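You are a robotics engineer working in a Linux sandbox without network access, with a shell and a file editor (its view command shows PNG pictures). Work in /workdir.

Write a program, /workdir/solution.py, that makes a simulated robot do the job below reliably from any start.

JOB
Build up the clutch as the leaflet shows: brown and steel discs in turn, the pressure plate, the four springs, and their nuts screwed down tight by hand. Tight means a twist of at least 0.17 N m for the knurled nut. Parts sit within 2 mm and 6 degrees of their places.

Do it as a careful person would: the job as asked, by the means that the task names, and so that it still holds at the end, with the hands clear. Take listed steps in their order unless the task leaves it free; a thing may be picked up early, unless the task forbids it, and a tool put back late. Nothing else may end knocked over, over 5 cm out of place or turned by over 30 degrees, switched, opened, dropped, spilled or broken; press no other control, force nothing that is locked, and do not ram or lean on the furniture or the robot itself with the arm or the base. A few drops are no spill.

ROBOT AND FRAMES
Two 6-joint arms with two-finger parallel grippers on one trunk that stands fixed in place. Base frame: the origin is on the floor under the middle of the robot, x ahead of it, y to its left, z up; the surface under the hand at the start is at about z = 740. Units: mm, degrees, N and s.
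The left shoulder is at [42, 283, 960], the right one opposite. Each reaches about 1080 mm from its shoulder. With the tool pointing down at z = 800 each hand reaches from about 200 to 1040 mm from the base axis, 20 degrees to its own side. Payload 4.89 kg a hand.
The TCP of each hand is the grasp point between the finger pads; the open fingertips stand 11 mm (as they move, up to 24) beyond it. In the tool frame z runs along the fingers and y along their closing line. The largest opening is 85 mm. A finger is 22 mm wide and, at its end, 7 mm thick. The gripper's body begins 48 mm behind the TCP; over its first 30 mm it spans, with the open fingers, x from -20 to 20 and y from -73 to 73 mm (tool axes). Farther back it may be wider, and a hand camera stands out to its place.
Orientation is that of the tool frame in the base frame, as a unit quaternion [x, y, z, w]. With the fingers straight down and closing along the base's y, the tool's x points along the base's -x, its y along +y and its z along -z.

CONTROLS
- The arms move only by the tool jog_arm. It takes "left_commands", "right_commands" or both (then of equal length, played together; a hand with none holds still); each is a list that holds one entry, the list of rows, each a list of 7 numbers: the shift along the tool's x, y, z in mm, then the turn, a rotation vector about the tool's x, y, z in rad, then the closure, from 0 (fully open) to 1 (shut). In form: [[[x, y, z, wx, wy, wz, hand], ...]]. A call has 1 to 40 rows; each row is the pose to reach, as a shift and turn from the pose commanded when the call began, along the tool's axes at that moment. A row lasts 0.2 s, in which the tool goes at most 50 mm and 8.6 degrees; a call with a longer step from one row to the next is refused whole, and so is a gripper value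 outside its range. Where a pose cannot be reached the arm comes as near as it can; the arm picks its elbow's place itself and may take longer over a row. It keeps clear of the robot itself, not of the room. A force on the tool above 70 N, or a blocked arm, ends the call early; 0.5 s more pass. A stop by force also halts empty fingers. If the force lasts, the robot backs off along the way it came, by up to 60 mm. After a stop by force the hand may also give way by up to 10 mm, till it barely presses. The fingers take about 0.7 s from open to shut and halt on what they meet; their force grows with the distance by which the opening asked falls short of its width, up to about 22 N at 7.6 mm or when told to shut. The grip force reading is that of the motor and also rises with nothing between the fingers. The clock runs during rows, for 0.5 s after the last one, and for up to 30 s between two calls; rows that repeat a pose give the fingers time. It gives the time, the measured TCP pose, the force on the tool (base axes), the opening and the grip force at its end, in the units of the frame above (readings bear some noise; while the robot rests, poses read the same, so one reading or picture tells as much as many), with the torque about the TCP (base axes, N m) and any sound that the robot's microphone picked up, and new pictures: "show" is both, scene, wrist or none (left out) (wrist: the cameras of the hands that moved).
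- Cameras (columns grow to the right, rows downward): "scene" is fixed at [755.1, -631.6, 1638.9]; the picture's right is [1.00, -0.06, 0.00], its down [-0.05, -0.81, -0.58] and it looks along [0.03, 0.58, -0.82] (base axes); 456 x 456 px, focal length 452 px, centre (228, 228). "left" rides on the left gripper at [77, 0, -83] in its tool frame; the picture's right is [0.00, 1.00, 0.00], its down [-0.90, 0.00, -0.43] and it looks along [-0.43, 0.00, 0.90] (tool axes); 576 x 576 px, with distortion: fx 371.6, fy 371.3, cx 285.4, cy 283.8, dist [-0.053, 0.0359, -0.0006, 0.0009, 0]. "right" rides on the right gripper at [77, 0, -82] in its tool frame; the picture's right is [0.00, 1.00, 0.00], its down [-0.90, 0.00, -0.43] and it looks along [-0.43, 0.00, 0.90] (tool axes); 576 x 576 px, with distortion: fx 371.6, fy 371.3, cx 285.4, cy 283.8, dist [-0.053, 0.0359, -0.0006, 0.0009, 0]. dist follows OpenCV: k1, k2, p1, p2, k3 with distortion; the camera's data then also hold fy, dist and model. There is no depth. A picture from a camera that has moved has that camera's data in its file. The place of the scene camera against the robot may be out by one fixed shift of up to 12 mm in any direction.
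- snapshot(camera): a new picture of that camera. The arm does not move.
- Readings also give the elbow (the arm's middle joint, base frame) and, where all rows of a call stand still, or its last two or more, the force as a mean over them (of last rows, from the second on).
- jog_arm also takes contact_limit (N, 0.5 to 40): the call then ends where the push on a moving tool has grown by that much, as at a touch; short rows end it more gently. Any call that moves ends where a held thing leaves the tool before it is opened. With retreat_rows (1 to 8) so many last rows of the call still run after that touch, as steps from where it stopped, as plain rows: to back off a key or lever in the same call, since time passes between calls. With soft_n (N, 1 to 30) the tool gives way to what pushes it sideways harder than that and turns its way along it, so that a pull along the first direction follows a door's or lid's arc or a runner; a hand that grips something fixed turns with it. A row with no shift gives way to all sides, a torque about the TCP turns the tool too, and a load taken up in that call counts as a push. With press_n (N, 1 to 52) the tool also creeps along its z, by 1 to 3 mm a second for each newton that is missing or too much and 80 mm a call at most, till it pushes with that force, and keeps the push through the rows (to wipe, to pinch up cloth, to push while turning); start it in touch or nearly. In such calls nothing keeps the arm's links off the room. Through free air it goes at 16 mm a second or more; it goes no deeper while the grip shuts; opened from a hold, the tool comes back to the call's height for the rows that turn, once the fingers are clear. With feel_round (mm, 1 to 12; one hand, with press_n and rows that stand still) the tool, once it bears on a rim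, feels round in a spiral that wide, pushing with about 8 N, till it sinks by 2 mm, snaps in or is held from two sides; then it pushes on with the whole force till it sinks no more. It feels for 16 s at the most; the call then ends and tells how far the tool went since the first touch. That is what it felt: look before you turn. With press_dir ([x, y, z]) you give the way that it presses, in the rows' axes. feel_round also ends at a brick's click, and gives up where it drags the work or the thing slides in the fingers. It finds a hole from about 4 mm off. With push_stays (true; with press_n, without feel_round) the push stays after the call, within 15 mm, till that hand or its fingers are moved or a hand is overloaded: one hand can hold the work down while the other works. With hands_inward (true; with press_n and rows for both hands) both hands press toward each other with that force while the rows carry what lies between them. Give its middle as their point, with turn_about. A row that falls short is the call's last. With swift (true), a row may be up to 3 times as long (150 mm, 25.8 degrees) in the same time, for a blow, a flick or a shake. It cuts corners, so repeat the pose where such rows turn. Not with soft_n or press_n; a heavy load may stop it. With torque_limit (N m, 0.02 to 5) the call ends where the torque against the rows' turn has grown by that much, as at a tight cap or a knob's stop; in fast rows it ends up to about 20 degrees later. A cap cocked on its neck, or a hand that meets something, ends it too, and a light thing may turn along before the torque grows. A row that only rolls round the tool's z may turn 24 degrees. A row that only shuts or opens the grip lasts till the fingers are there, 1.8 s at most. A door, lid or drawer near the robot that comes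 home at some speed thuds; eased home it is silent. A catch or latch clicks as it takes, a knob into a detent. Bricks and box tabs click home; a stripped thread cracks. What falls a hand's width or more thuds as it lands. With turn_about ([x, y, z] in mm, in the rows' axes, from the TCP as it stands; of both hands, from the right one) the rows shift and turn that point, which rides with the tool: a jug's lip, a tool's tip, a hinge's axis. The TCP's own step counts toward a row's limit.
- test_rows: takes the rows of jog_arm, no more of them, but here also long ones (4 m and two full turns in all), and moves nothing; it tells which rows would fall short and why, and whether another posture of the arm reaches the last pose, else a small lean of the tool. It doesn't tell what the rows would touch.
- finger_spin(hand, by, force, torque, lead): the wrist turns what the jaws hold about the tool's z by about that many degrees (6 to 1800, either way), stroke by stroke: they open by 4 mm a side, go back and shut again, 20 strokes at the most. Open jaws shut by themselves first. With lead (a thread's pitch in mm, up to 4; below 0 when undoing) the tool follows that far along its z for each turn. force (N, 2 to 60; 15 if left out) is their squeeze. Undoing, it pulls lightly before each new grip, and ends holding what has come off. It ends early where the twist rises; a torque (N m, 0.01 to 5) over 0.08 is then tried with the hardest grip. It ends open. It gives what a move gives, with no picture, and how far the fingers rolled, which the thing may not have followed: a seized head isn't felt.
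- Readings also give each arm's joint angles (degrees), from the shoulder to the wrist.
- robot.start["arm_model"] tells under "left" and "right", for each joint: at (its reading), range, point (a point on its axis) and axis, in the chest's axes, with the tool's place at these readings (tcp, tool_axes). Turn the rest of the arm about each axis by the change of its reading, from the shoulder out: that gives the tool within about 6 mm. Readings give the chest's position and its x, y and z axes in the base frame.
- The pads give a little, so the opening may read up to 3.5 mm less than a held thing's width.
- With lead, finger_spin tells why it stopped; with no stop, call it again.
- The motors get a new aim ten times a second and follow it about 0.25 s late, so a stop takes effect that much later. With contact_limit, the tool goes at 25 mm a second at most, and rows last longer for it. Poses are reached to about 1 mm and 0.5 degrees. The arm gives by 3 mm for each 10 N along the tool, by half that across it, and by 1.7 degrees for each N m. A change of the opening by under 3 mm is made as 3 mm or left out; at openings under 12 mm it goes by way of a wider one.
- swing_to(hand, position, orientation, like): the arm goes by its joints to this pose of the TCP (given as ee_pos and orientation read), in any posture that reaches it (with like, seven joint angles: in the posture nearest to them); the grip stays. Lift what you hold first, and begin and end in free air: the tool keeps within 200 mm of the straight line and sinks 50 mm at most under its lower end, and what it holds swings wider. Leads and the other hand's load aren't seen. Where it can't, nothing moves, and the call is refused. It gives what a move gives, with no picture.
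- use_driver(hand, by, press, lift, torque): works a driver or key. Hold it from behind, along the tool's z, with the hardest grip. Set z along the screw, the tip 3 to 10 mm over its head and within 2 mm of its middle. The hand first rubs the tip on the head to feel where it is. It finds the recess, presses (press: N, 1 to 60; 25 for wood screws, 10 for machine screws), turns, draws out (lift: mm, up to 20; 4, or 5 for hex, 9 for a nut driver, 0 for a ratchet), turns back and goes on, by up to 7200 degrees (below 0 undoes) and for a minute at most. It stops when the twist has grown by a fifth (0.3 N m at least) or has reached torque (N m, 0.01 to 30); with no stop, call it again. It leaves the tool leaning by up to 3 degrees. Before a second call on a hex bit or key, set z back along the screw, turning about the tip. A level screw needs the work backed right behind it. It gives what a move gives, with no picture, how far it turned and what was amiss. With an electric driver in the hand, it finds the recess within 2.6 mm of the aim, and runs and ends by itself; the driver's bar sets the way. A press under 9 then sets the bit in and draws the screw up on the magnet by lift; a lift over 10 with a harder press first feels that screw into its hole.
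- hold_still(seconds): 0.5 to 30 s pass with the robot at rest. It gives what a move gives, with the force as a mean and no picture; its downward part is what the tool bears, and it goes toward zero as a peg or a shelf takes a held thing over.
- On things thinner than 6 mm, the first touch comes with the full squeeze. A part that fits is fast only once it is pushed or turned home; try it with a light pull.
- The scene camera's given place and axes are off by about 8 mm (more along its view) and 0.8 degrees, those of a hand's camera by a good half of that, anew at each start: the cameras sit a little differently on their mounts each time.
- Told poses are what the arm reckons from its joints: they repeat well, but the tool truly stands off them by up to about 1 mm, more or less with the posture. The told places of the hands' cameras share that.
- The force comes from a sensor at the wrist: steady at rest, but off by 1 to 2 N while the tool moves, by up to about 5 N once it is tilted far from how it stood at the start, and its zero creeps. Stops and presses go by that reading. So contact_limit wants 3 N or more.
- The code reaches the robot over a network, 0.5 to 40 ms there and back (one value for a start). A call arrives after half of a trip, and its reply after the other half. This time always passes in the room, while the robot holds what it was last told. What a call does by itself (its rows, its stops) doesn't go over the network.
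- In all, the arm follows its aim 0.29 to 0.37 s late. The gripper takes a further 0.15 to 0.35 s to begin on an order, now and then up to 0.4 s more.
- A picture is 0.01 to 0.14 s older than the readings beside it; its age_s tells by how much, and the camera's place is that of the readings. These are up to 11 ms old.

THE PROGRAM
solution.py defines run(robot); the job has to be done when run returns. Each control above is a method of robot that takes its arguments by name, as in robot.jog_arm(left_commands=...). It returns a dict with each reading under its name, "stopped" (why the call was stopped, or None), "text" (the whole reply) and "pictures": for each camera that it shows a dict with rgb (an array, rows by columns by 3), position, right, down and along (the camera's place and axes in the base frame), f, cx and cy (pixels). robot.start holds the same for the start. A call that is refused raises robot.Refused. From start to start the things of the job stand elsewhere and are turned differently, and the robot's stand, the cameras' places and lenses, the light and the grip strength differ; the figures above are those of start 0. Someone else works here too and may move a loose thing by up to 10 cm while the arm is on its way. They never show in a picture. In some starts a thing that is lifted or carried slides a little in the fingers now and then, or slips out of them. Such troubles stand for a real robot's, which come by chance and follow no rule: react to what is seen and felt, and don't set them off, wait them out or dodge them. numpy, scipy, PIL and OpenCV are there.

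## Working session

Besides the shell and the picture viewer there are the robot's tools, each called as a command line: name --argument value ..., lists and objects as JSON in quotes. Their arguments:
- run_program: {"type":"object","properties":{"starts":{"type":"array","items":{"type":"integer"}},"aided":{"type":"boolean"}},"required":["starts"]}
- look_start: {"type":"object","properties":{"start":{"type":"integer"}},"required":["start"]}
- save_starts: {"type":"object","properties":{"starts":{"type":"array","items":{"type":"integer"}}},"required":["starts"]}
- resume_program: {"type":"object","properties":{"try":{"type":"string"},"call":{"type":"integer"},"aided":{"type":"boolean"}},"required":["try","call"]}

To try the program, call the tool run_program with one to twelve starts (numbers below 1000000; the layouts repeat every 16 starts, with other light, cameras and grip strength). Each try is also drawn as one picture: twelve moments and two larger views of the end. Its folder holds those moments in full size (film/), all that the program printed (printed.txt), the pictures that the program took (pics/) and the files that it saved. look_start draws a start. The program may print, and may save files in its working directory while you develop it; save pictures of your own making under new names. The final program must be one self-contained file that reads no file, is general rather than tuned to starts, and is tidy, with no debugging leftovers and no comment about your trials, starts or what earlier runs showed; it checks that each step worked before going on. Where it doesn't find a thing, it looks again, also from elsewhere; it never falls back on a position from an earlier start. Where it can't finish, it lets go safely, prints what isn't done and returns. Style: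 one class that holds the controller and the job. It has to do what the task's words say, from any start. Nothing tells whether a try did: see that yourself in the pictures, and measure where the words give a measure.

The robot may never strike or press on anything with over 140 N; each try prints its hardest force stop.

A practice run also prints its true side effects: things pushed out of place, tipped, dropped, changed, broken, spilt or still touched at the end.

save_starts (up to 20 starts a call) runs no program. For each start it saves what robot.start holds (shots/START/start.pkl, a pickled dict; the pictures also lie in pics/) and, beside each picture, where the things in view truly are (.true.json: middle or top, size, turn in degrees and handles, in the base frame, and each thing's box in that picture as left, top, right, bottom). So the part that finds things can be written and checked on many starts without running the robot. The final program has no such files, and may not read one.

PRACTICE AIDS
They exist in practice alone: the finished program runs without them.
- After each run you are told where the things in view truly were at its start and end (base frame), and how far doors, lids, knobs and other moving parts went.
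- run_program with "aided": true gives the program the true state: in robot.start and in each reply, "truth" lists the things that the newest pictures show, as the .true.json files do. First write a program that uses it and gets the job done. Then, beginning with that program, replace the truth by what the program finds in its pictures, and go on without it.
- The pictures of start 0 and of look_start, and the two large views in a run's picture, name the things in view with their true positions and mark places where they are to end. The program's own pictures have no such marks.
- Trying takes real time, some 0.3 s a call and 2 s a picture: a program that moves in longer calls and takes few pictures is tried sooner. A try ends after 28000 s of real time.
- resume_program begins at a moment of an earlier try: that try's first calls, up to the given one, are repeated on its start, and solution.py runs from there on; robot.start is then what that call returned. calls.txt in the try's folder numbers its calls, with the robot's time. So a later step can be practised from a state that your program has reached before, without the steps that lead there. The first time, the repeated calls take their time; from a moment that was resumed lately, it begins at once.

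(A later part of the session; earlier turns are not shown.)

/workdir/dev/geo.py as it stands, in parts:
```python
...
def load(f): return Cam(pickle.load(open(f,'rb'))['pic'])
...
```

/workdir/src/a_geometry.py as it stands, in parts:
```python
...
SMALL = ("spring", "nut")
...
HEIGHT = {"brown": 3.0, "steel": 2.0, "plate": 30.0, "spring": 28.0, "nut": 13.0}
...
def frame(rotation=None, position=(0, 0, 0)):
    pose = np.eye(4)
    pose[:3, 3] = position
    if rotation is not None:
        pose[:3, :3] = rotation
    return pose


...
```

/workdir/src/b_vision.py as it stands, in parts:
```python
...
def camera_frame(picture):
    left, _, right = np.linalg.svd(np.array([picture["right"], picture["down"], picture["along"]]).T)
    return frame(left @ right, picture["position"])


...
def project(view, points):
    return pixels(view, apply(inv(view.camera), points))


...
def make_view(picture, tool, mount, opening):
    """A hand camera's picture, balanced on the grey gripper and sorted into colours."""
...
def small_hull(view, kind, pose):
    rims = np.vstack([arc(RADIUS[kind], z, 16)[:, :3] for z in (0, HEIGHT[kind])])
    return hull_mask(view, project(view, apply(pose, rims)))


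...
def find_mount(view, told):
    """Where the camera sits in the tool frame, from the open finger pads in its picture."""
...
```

```bash
cd /workdir; ls; ls src dev runs; wc -l src/*; cat src/a_geometry.py
```

```text
dev
pics
runs
shots
solution.py
src
start0
view
dev:
ba1.pkl
ba1.py
ba2.pkl
ba2.py
cal0.pkl
cal1r.pkl
col.py
fing.py
fing2.py
geo.py
gfit.py
lib0.py
mk.py
mont.py
sec.py
shp.py
t1.py
t_start.py
vis0.py

runs:
002_start1
003_start0
004_start1

src:
a_geometry.py
b_vision.py
  256 src/a_geometry.py
  272 src/b_vision.py
  528 total
"""Builds up the race clutch: five discs, the pressure plate, four springs and four nuts.

The left hand assembles; the right hand brings what the left cannot reach to a free place on the bench.
Lengths are in mm and angles in degrees. Poses are 4 x 4 matrices. A part's frame lies in the middle of
its underside, and the jig's frame on the bench under the middle of the basket, with z up.
"""
from types import SimpleNamespace

import cv2
import numpy as np
from numpy.linalg import inv, norm
from scipy.ndimage import gaussian_filter1d
from scipy.spatial.transform import Rotation

HANDS = ("left", "right")
DISCS = ("brown", "steel")
SMALL = ("spring", "nut")
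STACK = ("brown", "steel", "brown", "steel", "brown")

# The parts: outer radius, height, width between the pads, and turns that leave them looking the same.
RADIUS = {"brown": 73.5, "steel": 67.0, "plate": 66.5, "spring": 10.0, "nut": 12.0}
HEIGHT = {"brown": 3.0, "steel": 2.0, "plate": 30.0, "spring": 28.0, "nut": 13.0}
WIDTH = {"brown": 20.9, "steel": 17.1, "plate": 24.0, "spring": 20.0, "nut": 24.0}
WALL_MIDDLE = {"brown": 63.05, "steel": 58.45}
PLATE_FACE = 10.0

# The jig: heights over the bench, and the four posts.
RAIL_TOP, FLANGE, HUB_TOP, BASKET_TOP, POST_TOP, STUD_TOP = 12.0, 46.0, 64.0, 70.0, 94.0, 109.0
POSTS = 24.75 * np.array([[1, -1], [1, 1], [-1, -1], [-1, 1]])

# The map of the bench: x and y of its first cell, its number of cells and their size.
MAP_ORIGIN, MAP_SHAPE, CELL = np.array([440.0, -640.0]), (330, 700), 2.0

# Mixes of red, green and blue that are higher on the inner side of an edge than on its outer side.
ANY, LIGHT, DARK = np.zeros(3), np.ones(3) / 3, -np.ones(3) / 3
NOT_BENCH, COLOURED = np.array([1.3, 0.0, -0.7]), np.array([0.6, 0.0, -0.6])

DOWN = np.diag([-1.0, 1.0, -1.0])


# ---------------------------------------------------------------- geometry

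def turn(axis, angle):
    return Rotation.from_euler(axis, angle, degrees=True).as_matrix()


def frame(rotation=None, position=(0, 0, 0)):
    pose = np.eye(4)
    pose[:3, 3] = position
    if rotation is not None:
        pose[:3, :3] = rotation
    return pose


def apply(pose, points):
    return np.asarray(points, float) @ pose[:3, :3].T + pose[:3, 3]


def nudged(pose, change):
    """The pose after a shift and a rotation vector (rad) in its own axes."""
    return pose @ frame(cv2.Rodrigues(np.array(change[3:6], float))[0], change[:3])


def raised(pose, height):
    return frame(None, (0, 0, height)) @ pose


def wrap(angle, period=360.0):
    return (angle + period / 2) % period - period / 2


def yaw_of(pose):
    return np.degrees(np.arctan2(pose[1, 0], pose[0, 0]))


def tilt_of(pose):
    return np.degrees(np.arccos(min(1.0, abs(pose[2, 2]))))


def apart(first, second):
    return norm(first[:3, 3] - second[:3, 3])


def angle_between(first, second):
    return np.degrees(Rotation.from_matrix(first[:3, :3].T @ second[:3, :3]).magnitude())


def tool_frame(position, yaw=0.0, lean=0.0):
    """The tool pointing down, leaning about its closing line so that the fingers point away from the camera."""
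    return frame(turn("z", yaw) @ turn("y", -lean) @ DOWN, position)


def fingertip(opening):
    """How far the fingertips stand beyond the TCP."""
    return np.sqrt(57.05 ** 2 - (opening / 2 - 5) ** 2) - 32.3


def box(xs, ys, zs):
    return np.array([(x, y, z) for x in xs for y in ys for z in zs], float)


def gripper_blocks(opening):
    """The corners of convex blocks that enclose the fingers and their links, in the tool frame."""
    half, tip = opening / 2, fingertip(opening)
    blocks = [box((-11, 11), (half, half + 7), (tip, tip - 38)),
              box((-8, 8), (half, half + 14), (tip - 10, tip - 38)),
              np.vstack([box((-14, 14), (half + 3, half + 21), (tip - 36,)), box((-20, 20), (4, 22), (-60,))]),
              np.vstack([box((-14, 14), (half + 3, half + 36), (tip - 44,)), box((-14, 14), (20, 74), (-65,))])]
    return [block * (1, side, 1) for block in blocks for side in (-1, 1)]


def gripper_cloud(opening):
    """Points on the outside of the hand and its camera, in the tool frame."""
    half, tip = opening / 2, fingertip(opening)
    side = np.vstack([box(np.linspace(-11, 11, 5), (half, half + 7), (tip,)),
                      box((-11, 0, 11), (half, half + 7), (tip - 10, tip - 22)),
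                      box((-8, 0, 8), (half + 14,), (tip - 10, tip - 22)),
                      box((-14, 0, 14), (half + 3, half + 21), (tip - 36,)),
                      box((-14, 0, 14), (half + 28, half + 36), (tip - 44,)),
                      box((-20, 0, 20), (0, 20, 40, 58, 73), (-48,)),
                      box((55, 77, 100), (0, 25), (-62,))])
    return np.vstack([side, side * (1, -1, 1)])


def clearance(points, obstacles):
    """The least gap between points and upright cylinders given as rows of x, y, radius and top."""
    if not len(obstacles):
        return 100.0
    beside = norm(points[:, None, :2] - obstacles[:, :2], axis=2) - obstacles[:, 2]
    return np.maximum(beside, 2 * (points[:, None, 2] - obstacles[:, 3])).min()


# ---------------------------------------------------------------- outlines
# An outline is an array with a row for each point on an edge: place, direction and colour mix.
# Seen from above, the inner side of an edge lies to the left of its direction.

def edge(points, directions, mix):
    return np.hstack([points, directions, np.tile(mix, (len(points), 1))])


def arc(radius, z, count, mix=ANY, centre=(0, 0), span=(0, 360)):
    angle = np.radians(span[0] + (np.arange(count) + 0.5) / count * (span[1] - span[0]))
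    cos, sin = np.cos(angle), np.sin(angle)
    return edge(np.c_[centre[0] + radius * cos, centre[1] + radius * sin, np.full(count, z)],
                np.c_[-sin, cos, np.zeros(count)], mix)


def line(start, end, count, mix=ANY):
    start, end = np.array(start, float), np.array(end, float)
    return edge(np.linspace(start, end, count), np.tile((end - start) / norm(end - start), (count, 1)), mix)


def around(count, *edges, first=0.0):
    rows = np.vstack(edges)
    turns = [turn("z", first + 360 * i / count) for i in range(count)]
    return np.vstack([np.hstack([rows[:, :3] @ each.T, rows[:, 3:6] @ each.T, rows[:, 6:]]) for each in turns])


def pad_outline(opening):
    half, tip = opening / 2, fingertip(opening)
    one = np.vstack([line((11, half + 1.48, tip - 5), (11, half + 1.48, tip - 35), 12, DARK),
                     line((11, half + 6.6, tip - 14), (11, half + 6.6, tip - 33), 8, LIGHT),
                     line((-10.9, half, tip - 5), (-10.9, half, tip - 35), 12),
                     line((-7, half, tip), (7, half, tip), 8),
                     line((11, half + 2.2, tip - 37.4), (11, half + 5.5, tip - 37.4), 3)])
    return np.vstack([one, one * (1, -1, 1, -1, 1, -1, 1, 1, 1)])


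def side_lines(radius, low, high, count, eye, mix, centre=(0, 0)):
    """The two lines along which an upright cylinder ends as seen from the eye."""
    towards = eye[:2] - centre
    if norm(towards) < 1.2 * radius:
        return np.zeros((0, 9))
    middle, half = np.arctan2(towards[1], towards[0]), np.arccos(radius / norm(towards))
    lines = []
    for angle, ends in ((middle + half, (low, high)), (middle - half, (high, low))):
        x, y = centre[0] + radius * np.cos(angle), centre[1] + radius * np.sin(angle)
        lines.append(line((x, y, ends[0]), (x, y, ends[1]), count, mix))
    return np.vstack(lines)


def small_outline(kind, eye):
    """The silhouette of a spring or a nut, and the nut's hole."""
    radius, inset = (9.8, 0.7) if kind == "spring" else (11.8, 0.0)
    height = HEIGHT[kind]
    rows = [side_lines(radius, 2, height - 2, int(height / 2), eye, COLOURED)]
    for z, outward in ((inset, -1), (height - inset, 1)):
        rim = arc(radius, z, 36, COLOURED)
        wall_shows = (rim[:, :2] * (eye[:2] - rim[:, :2])).sum(1) > 0
        face_shows = (eye[2] - z) * outward > 0
        rim[:, 3:6] *= 1 if eye[2] > z else -1
        rows.append(rim[wall_shows != face_shows])
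    if kind == "nut" and eye[2] > height + 30:
        rows.append(arc(3.2, height, 12, DARK))
    return np.vstack(rows)


def in_jig(points):
    """Which points of the jig's frame lie inside the basket, the hub or the posts."""
    x, y, z = points[..., 0], points[..., 1], points[..., 2]
    radius, angle = np.hypot(x, y), np.arctan2(y, x) % (np.pi / 6) - np.pi / 12
    out, across = radius * np.cos(angle), np.abs(radius * np.sin(angle))
    off_post = np.hypot(np.abs(x) - POSTS[0, 0], np.abs(y) - POSTS[0, 0])
    return ((radius < 65) & (z < FLANGE - 0.5) | (radius < 74) & (z < 37) | (radius < 80) & (z < 24)
            | (radius > 44) & (radius < 49) & (z < HUB_TOP - 0.5)
            | (radius > 49) & (out < 52.7) & (across < 6.5) & (z < HUB_TOP - 1)
            | (out > 68.5) & (out < 73.7) & (across < 12) & (z < BASKET_TOP - 1)
            | (off_post < 6.3) & (z < POST_TOP - 1) | (off_post < 3.2) & (z < STUD_TOP) | (radius < 7.5) & (z < 58))


def in_sight(points, eye, inside):
    """Which points have nothing of a solid between themselves and the eye."""
    ways = (eye - points) / norm(eye - points, axis=1)[:, None]
    return ~inside(points[:, None] + ways[:, None] * np.arange(2.0, 110, 1.5)[:, None]).any(1)


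JIG_EDGES = np.vstack([
    arc(65.5, FLANGE, 60), arc(43.8, HUB_TOP, 72), arc(7.85, 58.8, 16),
    around(12, arc(48.1, HUB_TOP, 2, span=(-6, 6)),
           line((68.7, 6.8, 54), (68.7, 6.8, 62), 3), line((68.7, -6.8, 54), (68.7, -6.8, 62), 3)),
    around(12, line((72.0, -6, BASKET_TOP), (72.0, 6, BASKET_TOP), 3),
           line((69.8, -6, BASKET_TOP), (69.8, 6, BASKET_TOP), 3), first=15),
    around(6, line((12.6, -5, 54.8), (12.6, 5, 54.8), 3)),
    around(4, arc(6.0, POST_TOP, 14, centre=POSTS[1]), arc(7.0, 11.2, 14, centre=(75, 75)),
           line((85.2, -55, 10.0), (85.2, 55, 10.0), 10))])

PART_EDGES = {
    "brown": np.vstack([arc(53.75, 3, 72, -NOT_BENCH),
                        around(12, arc(66.95, 3, 3, NOT_BENCH, span=(8, 22)),
                               line((73.5, -4, 3), (73.5, 4, 3), 3, NOT_BENCH),
                               line((69, -6.3, 3), (72, -6.3, 3), 2, NOT_BENCH),
                               line((72, 6.3, 3), (69, 6.3, 3), 2, NOT_BENCH))]),
    "steel": np.vstack([arc(67.0, 2, 72, NOT_BENCH),
                        around(12, arc(53.5, 2, 3, -NOT_BENCH, span=(9, 21)),
                               line((49.9, -3.5, 2), (49.9, 3.5, 2), 3, -NOT_BENCH),
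                               line((50.9, -5.85, 2), (51.9, -5.85, 2), 2, NOT_BENCH),
                               line((51.9, 5.85, 2), (50.9, 5.85, 2), 2, NOT_BENCH))]),
    "plate": np.vstack([arc(65.4, PLATE_FACE - 0.2, 60, LIGHT), arc(62.2, PLATE_FACE, 60, DARK),
                        around(4, arc(12.3, PLATE_FACE, 16, LIGHT, POSTS[1]), arc(10.55, PLATE_FACE, 16, DARK, POSTS[1])),
                        arc(10.5, 30.1, 24, LIGHT), arc(3.8, 30.1, 12, DARK)])}


def jig_outline(eye):
    posts = [side_lines(6.0, 72, 88, 4, eye, ANY, post) for post in POSTS]
    return np.vstack([JIG_EDGES[in_sight(JIG_EDGES[:, :3], eye, in_jig)], *posts])


def part_outline(kind, eye):
    if kind in SMALL:
        return small_outline(kind, eye)
    rows = PART_EDGES[kind]
    if kind == "plate":
        return rows[in_sight(rows[:, :3], eye, lambda p: (norm(p[..., :2], axis=-1) < 12) & (p[..., 2] < 29.5))]
    return rows
```

```bash
cd /workdir; cat src/b_vision.py
```

```text
# ---------------------------------------------------------------- pictures

def camera_frame(picture):
    left, _, right = np.linalg.svd(np.array([picture["right"], picture["down"], picture["along"]]).T)
    return frame(left @ right, picture["position"])


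def pixels(view, points):
    """Where points of the camera's frame show in the picture."""
    flat = points[..., :2] / np.maximum(points[..., 2:], 1.0)
    x, y = flat[..., 0], flat[..., 1]
    square = np.minimum(x * x + y * y, 1.5)
    k1, k2, p1, p2, k3 = view.dist
    gain = 1 + square * (k1 + square * (k2 + square * k3))
    return np.stack([x * gain + 2 * p1 * x * y + p2 * (square + 2 * x * x),
                     y * gain + 2 * p2 * x * y + p1 * (square + 2 * y * y)], -1) * view.focal + view.centre


def project(view, points):
    return pixels(view, apply(inv(view.camera), points))


def unproject(view, pixel, z):
    """The point at height z that shows at this pixel."""
    matrix = np.array([[view.focal[0], 0, view.centre[0]], [0, view.focal[1], view.centre[1]], [0, 0, 1]])
    flat = cv2.undistortPoints(np.array(pixel, float).reshape(1, 1, 2), matrix, view.dist)[0, 0]
    way = view.camera[:3, :3] @ (*flat, 1)
    return view.camera[:3, 3] + way * (z - view.camera[2, 3]) / min(way[2], -1e-3)


def sample(layer, spots):
    spots = np.atleast_3d(spots).astype(np.float32) if spots.ndim == 3 else spots[None].astype(np.float32)
    return cv2.remap(layer, spots[..., 0], spots[..., 1], cv2.INTER_LINEAR)


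def hull_mask(view, spots):
    mask = np.zeros(view.image.shape[:2], np.uint8)
    corners = cv2.convexHull(np.round(np.clip(spots, -2000, 2000) * 8).astype(np.int32))
    return cv2.fillConvexPoly(mask, corners, 1, shift=3)


def make_view(picture, tool, mount, opening):
    """A hand camera's picture, balanced on the grey gripper and sorted into colours."""
    view = SimpleNamespace(image=picture["rgb"].astype(np.float32), tool=tool, camera=tool @ mount, opening=opening,
                           focal=np.array([picture["f"], picture.get("fy", picture["f"])]),
                           centre=np.array([picture["cx"], picture["cy"]]),
                           dist=np.array(picture.get("dist", np.zeros(5)), float))
    shapes = [pixels(view, apply(inv(mount), block)) for block in gripper_blocks(opening)]
    body = pixels(view, apply(inv(mount), box((-20, 28), (-40, 40), (-48, -65))))
    gripper = np.max([hull_mask(view, shape) for shape in shapes + [body]], axis=0)
    white = np.median(view.image[cv2.erode(gripper, np.ones((15, 15), np.uint8)) > 0], axis=0)
    view.image *= white.mean() / np.maximum(white, 1)
    view.free = 1 - cv2.dilate(gripper, np.ones((7, 7), np.uint8)).astype(np.float32)
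    view.free[:3] = view.free[-3:] = view.free[:, :3] = view.free[:, -3:] = 0
    red, green, blue = np.log(cv2.GaussianBlur(view.image, (0, 0), 1.0) + 6).transpose(2, 0, 1)
    warm, light = red - blue, (red + green + blue) / 3
    bench = (warm < -0.14) & (view.free > 0)
    light -= np.median(light[bench] if bench.sum() > 5000 else light)
    colours = {"bench": bench & (light > -0.6),
               "dark": (light < -0.42) & (warm > -0.2) & (warm < 0.25),
               "steel": (light > -0.42) & (warm > -0.14) & (warm < 0.16),
               "brown": (warm > 0.16) & (warm < 0.9) & (red - green > 0.06),
               "spring": (green - blue > 0.4) & (red - green < 0.3),
               "nut": (warm > 0.8) & (red - green > 0.38)}
    view.colour = {name: layer * view.free for name, layer in colours.items()}
    return view


def find_edges(view, spots, normals, mixes, reach):
    """How far along its normal an edge lies from each spot, and whether there is one."""
    steps = np.arange(-reach - 2, reach + 2.01, 0.5)
    across = spots[:, None] + steps[:, None] * normals[:, None]
    along = (normals[:, ::-1] * (1, -1))[:, None]
    profile = sum(sample(view.image, across + k * along) for k in (-1, 0, 1)) / 3
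    slope = 2 * gaussian_filter1d(profile, 1.5, axis=1, order=1, mode="nearest")
    strength = np.where(mixes.any(1)[:, None], np.einsum("nsc,nc->ns", slope, mixes), np.sqrt((slope ** 2).mean(2)))
    inner, offsets = strength[:, 1:-1], steps[1:-1]
    peaks = (inner >= strength[:, :-2]) & (inner > strength[:, 2:]) & (inner > 2.5) & (np.abs(offsets) <= reach)
    merit = peaks * np.sqrt(np.abs(inner)) * np.exp(-(offsets / reach) ** 2)
    rows, best = np.arange(len(spots)), merit.argmax(1)
    before, top, after = (strength[rows, best + k] for k in range(3))
    return offsets[best] + 0.25 * (before - after) / np.minimum(before - 2 * top + after, -1e-6), peaks.any(1)


def lay_over(view, rows, seen_at, masked=True):
    """The outline's rows that show in the picture, with their pixels and their normals there."""
    spots = pixels(view, apply(seen_at, rows[:, :3]))
    ways = pixels(view, apply(seen_at, rows[:, :3] + 0.5 * rows[:, 3:6])) - spots
    lengths = norm(ways, axis=1)
    shown = lengths > 0.15
    if masked and len(rows):
        shown &= sample(view.free, spots)[0] > 0.99
    return rows[shown], spots[shown], ways[shown, ::-1] * (1, -1) / lengths[shown, None]


def fit(terms, spread, reaches):
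    """Finds the unknowns that lay outlines on the edges of pictures.

    A term is a view, a function from the eye to an outline, a function from the unknowns to the outline's
    pose before the camera, and whether the gripper may hide it. The unknowns are near zero, within their
    spread. Returns them, the share of the points that lie on an edge, and the number of points in view.
    """
    spread = np.maximum(np.array(spread, float), 1e-6)
    unknowns, share, count = np.zeros(len(spread)), 0.0, 0
    for reach in reaches:
        misses, slopes, count = [], [], 0
        for view, outline, seen_at, masked in terms:
            pose = seen_at(unknowns)
            rows, spots, normals = lay_over(view, outline(inv(pose)[:3, 3]), pose, masked)
            count += len(rows)
            if len(rows):
                offsets, found = find_edges(view, spots, normals, rows[:, 6:], reach)
                moved = [pixels(view, apply(seen_at(unknowns + step), rows[found, :3])) - spots[found]
                         for step in 1e-4 * np.eye(len(spread))]
                slopes.append(1e4 * np.einsum("knc,nc->nk", moved, normals[found]))
                misses.append(offsets[found])
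        if count < 8:
            return unknowns, 0.0, count
        misses, slopes, change = np.concatenate(misses), np.vstack(slopes), np.zeros(len(spread))
        for _ in range(6):
            weights = 1 / (1 + ((slopes @ change - misses) / (reach / 4)) ** 2)
            change = np.linalg.solve(slopes.T @ (slopes * weights[:, None]) + np.diag(spread ** -2),
                                     slopes.T @ (weights * misses) - unknowns / spread ** 2)
        unknowns = unknowns + change
        share = (np.abs(slopes @ change - misses) < 1.0).sum() / count
    return unknowns, share, count


def fit_pose(views, outline, guess, spread, reaches):
    """The pose near the guess at which an outline fits these views, and the share of it that fits."""
    terms = [(view, outline, lambda x, back=inv(view.camera): back @ nudged(guess, x), True) for view in views]
    change, share, count = fit(terms, spread, reaches)
    return nudged(guess, change), share * min(1.0, count / 20)


def map_points(z):
    cells = np.stack(np.meshgrid(*map(np.arange, MAP_SHAPE), indexing="ij"), -1)
    return np.dstack([MAP_ORIGIN + CELL * cells, np.full(MAP_SHAPE, z)])


def ring_mean(layer, seen, inner, outer):
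    """The mean of a map's seen cells in a ring about each cell, and the share of the ring that was seen."""
    cells = np.arange(-int(outer / CELL), int(outer / CELL) + 1) * CELL
    radius = np.hypot(*np.meshgrid(cells, cells))
    kernel = ((radius >= inner) & (radius <= outer)).astype(np.float32)
    total, share = (cv2.filter2D(each, -1, kernel / kernel.sum(), borderType=cv2.BORDER_CONSTANT)
                    for each in (layer, seen))
    return total / np.maximum(share, 0.05), share


def round_things(view, colour, z, body, voids, least):
    """The places at height z about which a colour fills one ring and is missing from others."""
    points = map_points(z)
    spots = project(view, points)
    layer, seen = sample(view.colour[colour], spots), sample(view.free, spots)
    score, share = ring_mean(layer, seen, *body)
    for void in voids:
        score = score - ring_mean(layer, seen, *void)[0]
    score[share < 0.55] = 0
    places = []
    while score.max() > least:
        places.append(points[np.unravel_index(score.argmax(), MAP_SHAPE)])
        score[norm(points - places[-1], axis=2) < 55] = 0
    return places


def best_yaw(view, kind, pose):
    """The pose turned about its axis so that tabs, teeth or holes lie where the picture shows them."""
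    period, radii, z = {"brown": (30, (69.5, 71, 72), 3), "steel": (30, (50.7, 51.5, 52.3), 2),
                        "plate": (90, (24, 33, 35, 37, 46), PLATE_FACE)}[kind]
    points = np.array([arc(radius, z, 360)[:, :3] for radius in radii])
    spots = project(view, apply(pose, points))
    seen = sample(view.free, spots) > 0.99
    value = sample(view.image, spots) @ (LIGHT if kind == "plate" else NOT_BENCH)
    if not seen.any():
        return pose
    value = np.clip(value, *np.percentile(value[seen], (10, 90)))
    wave = ((value - value[seen].mean()) * seen) @ np.exp(2j * np.pi * (np.arange(360) + 0.5) / period)
    return pose @ frame(turn("z", np.angle(wave.sum()) * period / (2 * np.pi) - (45 if kind == "plate" else 0)))


def fit_large(view, kind, guess, leeway=10.0):
    """The pose of a disc or the plate that lies within the leeway of the guess, turned any way."""
    rims = {"brown": np.vstack([arc(53.75, 3, 60, -NOT_BENCH), arc(66.95, 3, 60, NOT_BENCH)]),
            "steel": np.vstack([arc(52.0, 2, 60, -NOT_BENCH), arc(67.0, 2, 90, NOT_BENCH)]),
            "plate": PART_EDGES["plate"][:120]}[kind]
    scale = view.focal[0] / apart(view.camera, guess)
    reaches = np.maximum(3, scale * leeway * np.array([1, 0.8, 0.6, 0.45, 0.3]))
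    pose, _ = fit_pose([view], lambda eye: rims, guess, (10, 10, 2, 0.04, 0.04, 0), reaches)
    return fit_pose([view], lambda eye: part_outline(kind, eye), best_yaw(view, kind, pose),
                    (5, 5, 5, 0.1, 0.1, 0.1), (6, 5, 4, 3, 2, 2))


def find_large(view, kind, bench):
    """The poses of the discs of one kind, or of the plate, that lie on the bench or its rails."""
    if kind == "plate":
        places, z = round_things(view, "dark", bench + PLATE_FACE, (14, 58), [(72, 84)], 0.55), bench
    else:
        places, z = round_things(view, kind, bench + 11, (56, 65), [(36, 46), (78, 86)], 0.35), bench + 9
    fits = [fit_large(view, kind, frame(None, (*place[:2], z))) for place in places]
    return [pose for pose, share in fits if share > 0.6 and abs(pose[2, 3] - z) < 25]


def small_hull(view, kind, pose):
    rims = np.vstack([arc(RADIUS[kind], z, 16)[:, :3] for z in (0, HEIGHT[kind])])
    return hull_mask(view, project(view, apply(pose, rims)))


def find_small(view, kind, floor):
    """The poses of the springs or nuts that stand or lie at the height of the floor."""
    layer = cv2.morphologyEx((view.colour[kind] > 0).astype(np.uint8), cv2.MORPH_CLOSE, np.ones((3, 3), np.uint8))
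    radius, height = RADIUS[kind], HEIGHT[kind]
    poses = []
    for contour in cv2.findContours(layer, cv2.RETR_EXTERNAL, cv2.CHAIN_APPROX_NONE)[0]:
        if len(contour) < 20:
            continue
        blob = hull_mask(view, contour[:, 0])
        pixel = np.argwhere(blob).mean(0)[::-1]
        guesses = [frame(None, unproject(view, pixel, floor + height / 2) - (0, 0, height / 2))]
        guesses += [frame(turn("z", yaw) @ turn("y", 90), unproject(view, pixel, floor + radius))
                    @ frame(None, (0, 0, -height / 2)) for yaw in range(0, 180, 15)]
        hulls = [small_hull(view, kind, guess) * (view.free > 0) for guess in guesses]
        overlaps = np.array([(hull & blob).sum() / (hull | blob).sum() for hull in hulls])
        if overlaps.max() < 0.55:
            continue
        fits = []
        for index, spread in ((0, (5, 5, 0.05, 0, 0, 0)), (1 + overlaps[1:].argmax(), (0.05, 5, 5, 0.2, 0, 0))):
            pose, _ = fit_pose([view], lambda eye: small_outline(kind, eye), guesses[index], spread, (6, 4, 3, 2))
            hull = small_hull(view, kind, pose) * (view.free > 0)
            fits.append(((hull & blob).sum() / (hull | blob).sum() + (0.04 if index == 0 else 0), index, pose))
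        overlap, _, pose = max(fits, key=lambda each: each[:2])
        if overlap > 0.7:
            poses.append(pose)
    return poses


def find_mount(view, told):
    """Where the camera sits in the tool frame, from the open finger pads in its picture."""
    rows = pad_outline(view.opening)
    _, _, normals = lay_over(view, rows, inv(told), masked=False)
    grey = cv2.GaussianBlur(view.image.mean(2), (0, 0), 2.0)
    slopes = [cv2.Sobel(grey, -1, dx, 1 - dx) for dx in (1, 0)]
    steps = np.arange(-12, 12.1, 0.8)
    shifts = box(steps, steps, steps)
    spots = pixels(view, apply(inv(told), rows[:, :3]) - shifts[:, None])
    across = sum(sample(slope, spots) * normals[:, axis] for axis, slope in enumerate(slopes))
    sign = rows[:, 6:].sum(1)
    merit = np.clip(np.where(sign == 0, np.abs(across), across * sign), -80, 80).sum(1)
    guess = told @ frame(None, shifts[merit.argmax()])
    change, share, _ = fit([(view, lambda eye: rows, lambda x: inv(nudged(guess, x)), False)],
                           (5, 5, 5, 0.02, 0.02, 0.02), (5, 4, 3, 2, 2))
    return nudged(guess, change), share


def find_jig(view, bench):
    """The places where the basket may stand, the likeliest first."""
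    return [frame(None, (*place[:2], bench))
            for place in round_things(view, "steel", bench + 55, (18, 62), [(98, 112)], 0.4)]


def fit_jig(view, guess):
    """The jig's pose from a picture taken above it, given its place within two centimetres."""
    shifts = box(np.arange(-20, 20.1, 0.8), np.arange(-20, 20.1, 0.8), (0,))
    grey = cv2.GaussianBlur(view.image.mean(2), (0, 0), 1.0)
    merit = sum(weight * sample(grey, project(view, apply(guess, arc(radius, z, 24)[:, :3] + shifts[:, None]))).mean(1)
                for weight, radius, z in ((1, 5, 59), (-1.5, 10, 56), (0.5, 20, 50)))
    centred = guess @ frame(None, shifts[merit.argmax()])
    fits = [fit_pose([view], jig_outline, centred @ frame(turn("z", yaw)), (2, 2, 1, 0, 0, 0.05), (5, 3, 2))
            for yaw in range(-45, 45, 5)]
    return fit_pose([view], jig_outline, max(fits, key=lambda each: each[1])[0], (2, 2, 2, 0, 0, 0.05), (4, 3, 2, 2))
```

```bash
cd /workdir; cat dev/t_start.py; cat dev/lib0.py; cat dev/mk.py; cat solution.py
```

```text
import sys,pickle,json,time
exec(open('src/a_geometry.py').read()+open('src/b_vision.py').read())
NAME={'lined friction disc':'brown','plain steel disc':'steel','pressure plate':'plate','coil spring':'spring','knurled nut':'nut'}
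for i in map(int,sys.argv[1:]):
    s=pickle.load(open(f'shots/{i}/start.pkl','rb'))
    for h in HANDS:
        t0=time.time()
        pic=s['pictures'][h]; tool=frame(Rotation.from_quat(s[h+'_orientation']).as_matrix(),s[h+'_ee_pos']); told=inv(tool)@camera_frame(pic)
        v=make_view(pic,tool,told,s[h+'_opening']); M,sh=find_mount(v,told); d=inv(told)@M
        v=make_view(pic,tool,M,s[h+'_opening']); t1=time.time()
        T=json.load(open(f'shots/{i}/pics/000_{h}.true.json'))['things']; out=[]; miss=[]
        for k in RADIUS:
            F=find_small(v,k,740) if k in SMALL else find_large(v,k,740)
            tt=[t for t in T if NAME.get(t['name'])==k]; used=set()
            for p in F:
                c=apply(p,(0,0,HEIGHT[k]/2)); ds=[norm(c-t['centre']) for t in tt]
                if not ds or min(ds)>15: out.append(f'FALSE {k} {c.round()}'); continue
                j=int(np.argmin(ds)); used.add(j); t=tt[j]; per={'plate':90}.get(k,30)
                bad=ds[j]>4 or abs(tilt_of(p)-t['tilt'])>3 or (k not in SMALL and abs(wrap(yaw_of(p)-t['yaw'],per))>2)
                out.append(f"{k[:2]}{ds[j]:.0f}"+(f"!({(c-t['centre']).round()} t{tilt_of(p):.0f}/{t['tilt']} y{wrap(yaw_of(p)-t['yaw'],per):.0f})" if bad else ''))
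            for j,t in enumerate(tt):
                if j not in used:
                    fr=sample(v.free,project(v,arc(RADIUS[k]*.85,t['centre'][2],36,centre=t['centre'][:2])[:,:3])).mean()
                    if fr>.6: miss.append(f"{k}@{t['centre'][:2]} {fr:.1f}")
        print(i,h[0],f'{sh:.2f}',d[:3,3].round(1),np.degrees(Rotation.from_matrix(d[:3,:3]).as_rotvec()).round(1),' '.join(out),'MISS' if miss else '',*miss,[p[:2,3].astype(int).tolist() for p in find_jig(v,740)],f'{t1-t0:.1f}+{time.time()-t1:.1f}s')
import numpy as np, cv2, pickle
from scipy.spatial.transform import Rotation as Rot
DOWN=np.array([[-1.,0,0],[0,1,0],[0,0,-1]])
def Rz(d): return Rot.from_euler('z',d,degrees=True).as_matrix()
def Ry(d): return Rot.from_euler('y',d,degrees=True).as_matrix()
def Rx(d): return Rot.from_euler('x',d,degrees=True).as_matrix()
CAM=np.array([77,0,-82.5])
class B:
    def __init__(s,robot):
        s.r=robot; s.last=robot.start; s.g={'left':0.,'right':0.}; s.n=0
    def pose(s,h):
        return np.array(s.last[h+'_ee_pos'],float),Rot.from_quat(s.last[h+'_orientation']).as_matrix()
    def move(s,h,p=None,R=None,g=None,v=40,w=8,hold=0,**kw):
        p0,R0=s.pose(h)
        p=p0 if p is None else np.array(p,float); R=R0 if R is None else R
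        if g is not None: s.g[h]=g
        d=R0.T@(p-p0); rv=Rot.from_matrix(R0.T@R).as_rotvec()
        n=int(max(1,np.ceil(np.linalg.norm(d)/v),np.ceil(np.degrees(np.linalg.norm(rv))/w)))
        assert n+hold<=40,n
        rows=[[*map(float,d*k/n),*map(float,rv*k/n),float(s.g[h])] for k in range(1,n+1)]
        rows+=[rows[-1]]*hold
        s.last=s.r.jog_arm(**{h+'_commands':[rows]},**kw)
        p1,R1=s.pose(h)
        print('mv',h,'t',s.last['time'],np.round(p,1),'err',np.round(p1-p,1),np.round(np.degrees(Rot.from_matrix(R1@R.T).as_rotvec()),2),'F',s.last[h+'_wrist_force'],'M',s.last[h+'_moment'],'op',s.last[h+'_opening'],s.last[h+'_grasp_force'],s.last['stopped'])
        return s.last
    def snap(s,h,name):
        r=s.r.snapshot(camera=h)
        pic=r['pictures'][h]
        d=dict(pic=pic,truth=r.get('truth'))
        if h!='scene': d['pose']=s.pose(h); d['open']=s.last[h+'_opening']
        pickle.dump(d,open(name+'.pkl','wb'))
        cv2.imwrite(name+'.png',pic['rgb'][:,:,::-1])
        return pic
    def view(s,h,target,dist,yaw=0,pitch=0,name=None,off=0):
        R=Rz(yaw)@Ry(pitch)@DOWN
        al=R@np.array([-0.43,0,0.9]); al/=np.linalg.norm(al)
        dn=R@np.array([-0.9,0,-0.43])
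        c=np.array(target)-al*dist+dn*off
        s.move(h,c-R@CAM,R,hold=1)
        return s.snap(h,name)
import sys,cv2,numpy as np
# mk.py out scale ncol files...
out=sys.argv[1]; sc=float(sys.argv[2]); nc=int(sys.argv[3]); ims=[]
for f in sys.argv[4:]:
    crop=None
    if ':' in f: f,c=f.split(':'); crop=list(map(int,c.split(',')))
    im=cv2.imread(f)
    if crop: im=im[crop[1]:crop[3],crop[0]:crop[2]]
    im=cv2.resize(im,None,fx=sc,fy=sc,interpolation=cv2.INTER_CUBIC if sc>=1 else cv2.INTER_AREA)
    cv2.putText(im,f.split('/')[-1][:-4],(3,14),0,0.45,(0,255,255),1)
    ims.append(im)
H=max(i.shape[0] for i in ims);W=max(i.shape[1] for i in ims)
ims=[np.pad(i,((0,H-i.shape[0]),(0,W-i.shape[1]),(0,0))) for i in ims]
while len(ims)%nc: ims.append(np.zeros_like(ims[0]))
cv2.imwrite(out,np.vstack([np.hstack(ims[i:i+nc]) for i in range(0,len(ims),nc)]))
import numpy as np, cv2, pickle
from scipy.spatial.transform import Rotation as Rot
DOWN=np.array([[-1.,0,0],[0,1,0],[0,0,-1]])
def Rz(d): return Rot.from_euler('z',d,degrees=True).as_matrix()
def Ry(d): return Rot.from_euler('y',d,degrees=True).as_matrix()
def Rx(d): return Rot.from_euler('x',d,degrees=True).as_matrix()
CAM=np.array([77,0,-82.5])
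class B:
    def __init__(s,robot):
        s.r=robot; s.last=robot.start; s.g={'left':0.,'right':0.}; s.n=0
    def pose(s,h):
        return np.array(s.last[h+'_ee_pos'],float),Rot.from_quat(s.last[h+'_orientation']).as_matrix()
    def move(s,h,p=None,R=None,g=None,v=40,w=8,hold=0,**kw):
        p0,R0=s.pose(h)
        p=p0 if p is None else np.array(p,float); R=R0 if R is None else R
        if g is not None: s.g[h]=g
        d=R0.T@(p-p0); rv=Rot.from_matrix(R0.T@R).as_rotvec()
        n=int(max(1,np.ceil(np.linalg.norm(d)/v),np.ceil(np.degrees(np.linalg.norm(rv))/w)))
        assert n+hold<=40,n
        rows=[[*map(float,d*k/n),*map(float,rv*k/n),float(s.g[h])] for k in range(1,n+1)]
        rows+=[rows[-1]]*hold
        s.last=s.r.jog_arm(**{h+'_commands':[rows]},**kw)
        p1,R1=s.pose(h)
        print('mv',h,'t',s.last['time'],np.round(p,1),'err',np.round(p1-p,1),np.round(np.degrees(Rot.from_matrix(R1@R.T).as_rotvec()),2),'F',s.last[h+'_wrist_force'],'M',s.last[h+'_moment'],'op',s.last[h+'_opening'],s.last[h+'_grasp_force'],s.last['stopped'])
        return s.last
    def snap(s,h,name):
        r=s.r.snapshot(camera=h)
        pic=r['pictures'][h]
        d=dict(pic=pic,truth=r.get('truth'))
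        if h!='scene': d['pose']=s.pose(h); d['open']=s.last[h+'_opening']
        pickle.dump(d,open(name+'.pkl','wb'))
        cv2.imwrite(name+'.png',pic['rgb'][:,:,::-1])
        return pic
    def view(s,h,target,dist,yaw=0,pitch=0,name=None,off=0):
        R=Rz(yaw)@Ry(pitch)@DOWN
        al=R@np.array([-0.43,0,0.9]); al/=np.linalg.norm(al)
        dn=R@np.array([-0.9,0,-0.43])
        c=np.array(target)-al*dist+dn*off
        s.move(h,c-R@CAM,R,hold=1)
        return s.snap(h,name)
def run(robot):
    b=B(robot)
    c=np.array([880,47,790.])
    b.move('left',[850,60,900],DOWN)
    k=0
    for yaw in (0,-60,-120,-170,-90,0,60,120,150,80):
        b.move('left',[855,58,890 if k%2 else 905],Rz(yaw)@DOWN,hold=2); b.snap('left',f'L{k:02d}'); k+=1
    b.move('left',[820,70,950],DOWN)
    for yaw,pitch,d in ((0,-25,190),(-60,-25,190),(50,-25,190),(0,0,260),(-25,-40,200)):
        R=Rz(yaw)@Ry(pitch)@DOWN
        al=R@np.array([-0.43,0,0.9]); dn=R@np.array([-0.9,0,-0.43])
        b.move('left',c-al*d+dn*15-R@CAM,R,hold=2); b.snap('left',f'L{k:02d}'); k+=1
    b.move('left',[800,80,950],DOWN)
    p0,R0=b.pose('left')
    for tgt in ([905,22,855],[905,72,855],[855,22,855],[895,26,855],[890,28,855]):
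      for lean in (0,5):
        R=Rz(-25)@Ry(-lean)@DOWN
        row=[*map(float,R0.T@(np.array(tgt)-p0)),*map(float,Rot.from_matrix(R0.T@R).as_rotvec()),0]
        r=robot.test_rows(left_commands=[[row]])
        print(tgt,lean,r if len(str(r))<900 else r['text'])
    b.move('left',[600,60,900],DOWN,hold=2); b.snap('left','F0')
    for g in (0.3,0.55,0.7,0.8,0.9,1.0):
        b.move('left',g=g,hold=4); b.snap('left',f'F{int(g*100)}')
    b.move('left',[600,400,1000],DOWN,g=0)
    k=0
    b.move('right',[900,-369,900],DOWN)
    for yaw in (0,-70,-140,-70,0,70,140,70):
        b.move('right',[945,-369,860 if k%2 else 850],Rz(yaw)@DOWN,hold=2); b.snap('right',f'R{k:02d}'); k+=1
    c=np.array([969,-369,750.])
    for yaw,pitch,d in ((0,-25,190),(-60,-25,190),(50,-25,190)):
        R=Rz(yaw)@Ry(pitch)@DOWN
        al=R@np.array([-0.43,0,0.9]); dn=R@np.array([-0.9,0,-0.43])
        b.move('right',c-al*d+dn*15-R@CAM,R,hold=2); b.snap('right',f'R{k:02d}'); k+=1
```

```bash
cd /workdir; sed -i 's/tip - 35), 12, DARK),/tip - 35), 12, LIGHT),/; s/tip - 33), 8, LIGHT),/tip - 33), 8, DARK),/' src/a_geometry.py; grep -n "half + 1.48\|half + 6.6" src/a_geometry.py; python dev/t_start.py 0 1 2 3 | cut -c1-420
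```

```text
161:    one = np.vstack([line((11, half + 1.48, tip - 5), (11, half + 1.48, tip - 35), 12, LIGHT),
162:                     line((11, half + 6.6, tip - 14), (11, half + 6.6, tip - 33), 8, DARK),
0 l 0.95 [7.2 2.4 7.2] [-0.5 -0.3  0.1] br1 sp1 sp1 nu1 nu1 nu8!([-2.  5.  6.] t90/0 y-7) MISS steel@[704.0, 505.0] 1.0 steel@[886.0, 297.0] 1.0 [[506, 340], [446, 332]] 0.8+0.8s
0 r 0.99 [ -3.2   4.1 -11.6] [-0.3  0.1 -0.3] br1 pl1 sp1 sp1 sp1 sp0 nu7!([-3. -1.  6.] t90/0 y2) nu7!([-3. -3.  6.] t90/0 y4) nu6!([-2. -1.  6.] t90/0 y-3) nu6!([-0. -1.  6.] t90/0 y-1)  [[836, 88], [506, -474], [506, -58], [504, -2], [504, -530], [506, -114], [782, 100], [506, -418], [506, -362], [506, -286], [504, -230], [506, -172]] 0.6+1.2s
1 l 0.94 [-5.2  2.9 -5.7] [-0.6  0.7  0.1] br1 st1 sp7!([ 4. -5. -4.] t90/0 y6) sp2 nu2 nu7!([-3.  3.  6.] t90/0 y-13)  [[492, 500], [526, 28], [524, 310], [520, -28]] 0.8+0.8s
1 r 0.97 [-1.4 -2.6 -3.6] [-0.3 -0.1 -0.1] br0 pl1 sp7!([ 6. -1. -4.] t90/0 y-14) sp1 sp0 sp1 nu7!([-4. -1.  6.] t90/0 y11) nu7!([-4.  2.  6.] t90/0 y-6) nu7!([-2.  2.  6.] t90/0 y-5) nu7!([-4. -2.  6.] t90/0 y-15)  [[506, -472], [522, -30], [522, -274], [522, -86], [456, -448]] 0.6+1.0s
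2 l 0.95 [-5.6 -1.5  3.8] [-0.1  0.3 -0.2] br1 st2 st1 sp1 sp2 sp2  [[828, 100], [482, 40], [482, 266], [482, -16], [462, 430], [482, 96], [482, 156], [464, 318], [776, 80], [494, 212], [838, 286]] 0.8+0.9s
2 r 0.95 [ 3.1  5.3 -7.4] [-0.8 -0.1 -0.1] br1 sp1 sp2 sp0 sp0 nu7!([-3.  1.  6.] t90/0 y5) nu7!([-3.  0.  6.] t90/0 y-10) nu6!([-2. -0.  6.] t90/0 y2) nu6!([-2. -1.  6.] t90/0 y7)  [[490, -436], [794, 98], [488, 34], [490, -492], [490, -252], [488, -22], [490, -98], [490, -196], [476, 88], [826, 144]] 0.5+1.0s
3 l 1.00 [2.2 3.8 1.7] [-0.2 -0.   0.1] br1 st0 st0 sp1 sp1 nu8!([-3.  5.  6.] t90/0 y-2)  [[826, 52], [490, -20], [490, 222], [466, 374], [484, 322], [488, -76], [490, 148], [490, 92], [490, 36], [842, 238]] 0.9+0.8s
3 r 0.98 [-0.8  3.2 -4.1] [ 0.4  0.1 -0.1] br4 pl1 sp1 sp1 sp1 sp1 nu7!([-3. -1.  6.] t90/0 y4) nu7!([-2. -2.  6.] t90/0 y7) nu6!([-1.  0.  6.] t90/0 y13) nu6!([ 0. -1.  6.] t90/0 y-11)  [[830, 34], [496, -524], [836, -22], [496, -124], [776, 22], [496, -68], [496, -328], [496, -580], [496, -180], [498, -236], [492, -384], [490, -468]] 0.6+0.9s
```

```bash
cd /workdir; cat > dev/t_nut.py <<'E'
import sys,pickle,json,time
exec(open('src/a_geometry.py').read()+open('src/b_vision.py').read())
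NAME={'lined friction disc':'brown','plain steel disc':'steel','pressure plate':'plate','coil spring':'spring','knurled nut':'nut'}
tiles=[]
for i,h in ((0,'right'),(1,'right'),(1,'left'),(2,'right')):
    s=pickle.load(open(f'shots/{i}/start.pkl','rb'))
    pic=s['pictures'][h]; tool=frame(Rotation.from_quat(s[h+'_orientation']).as_matrix(),s[h+'_ee_pos']); told=inv(tool)@camera_frame(pic)
    v=make_view(pic,tool,told,s[h+'_opening']); M,sh=find_mount(v,told); v=make_view(pic,tool,M,s[h+'_opening'])
    T=json.load(open(f'shots/{i}/pics/000_{h}.true.json'))['things']
    for t in T:
        k=NAME.get(t['name'])
        if k not in SMALL: continue
        P=frame(None,np.array(t['centre'])-(0,0,HEIGHT[k]/2)); c=project(v,t['centre']).astype(int)
        if c.min()<25 or c.max()>550: continue
        a=np.clip(v.image[c[1]-24:c[1]+24,c[0]-24:c[0]+24],0,255).astype(np.uint8)[:,:,::-1]
        m=v.colour[k][c[1]-24:c[1]+24,c[0]-24:c[0]+24]; hh=small_hull(v,k,P)[c[1]-24:c[1]+24,c[0]-24:c[0]+24]
        b=np.dstack([m*0,m*255,hh*255]).astype(np.uint8)
        tiles.append(cv2.resize(np.vstack([a,b]),None,fx=3,fy=3,interpolation=cv2.INTER_NEAREST))
tiles=tiles[:24]
while len(tiles)%8: tiles.append(tiles[0]*0)
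cv2.imwrite('view/nut.png',np.vstack([np.hstack(tiles[i:i+8]) for i in range(0,len(tiles),8)]))
E
python dev/t_nut.py
```

```text
(no output)
```

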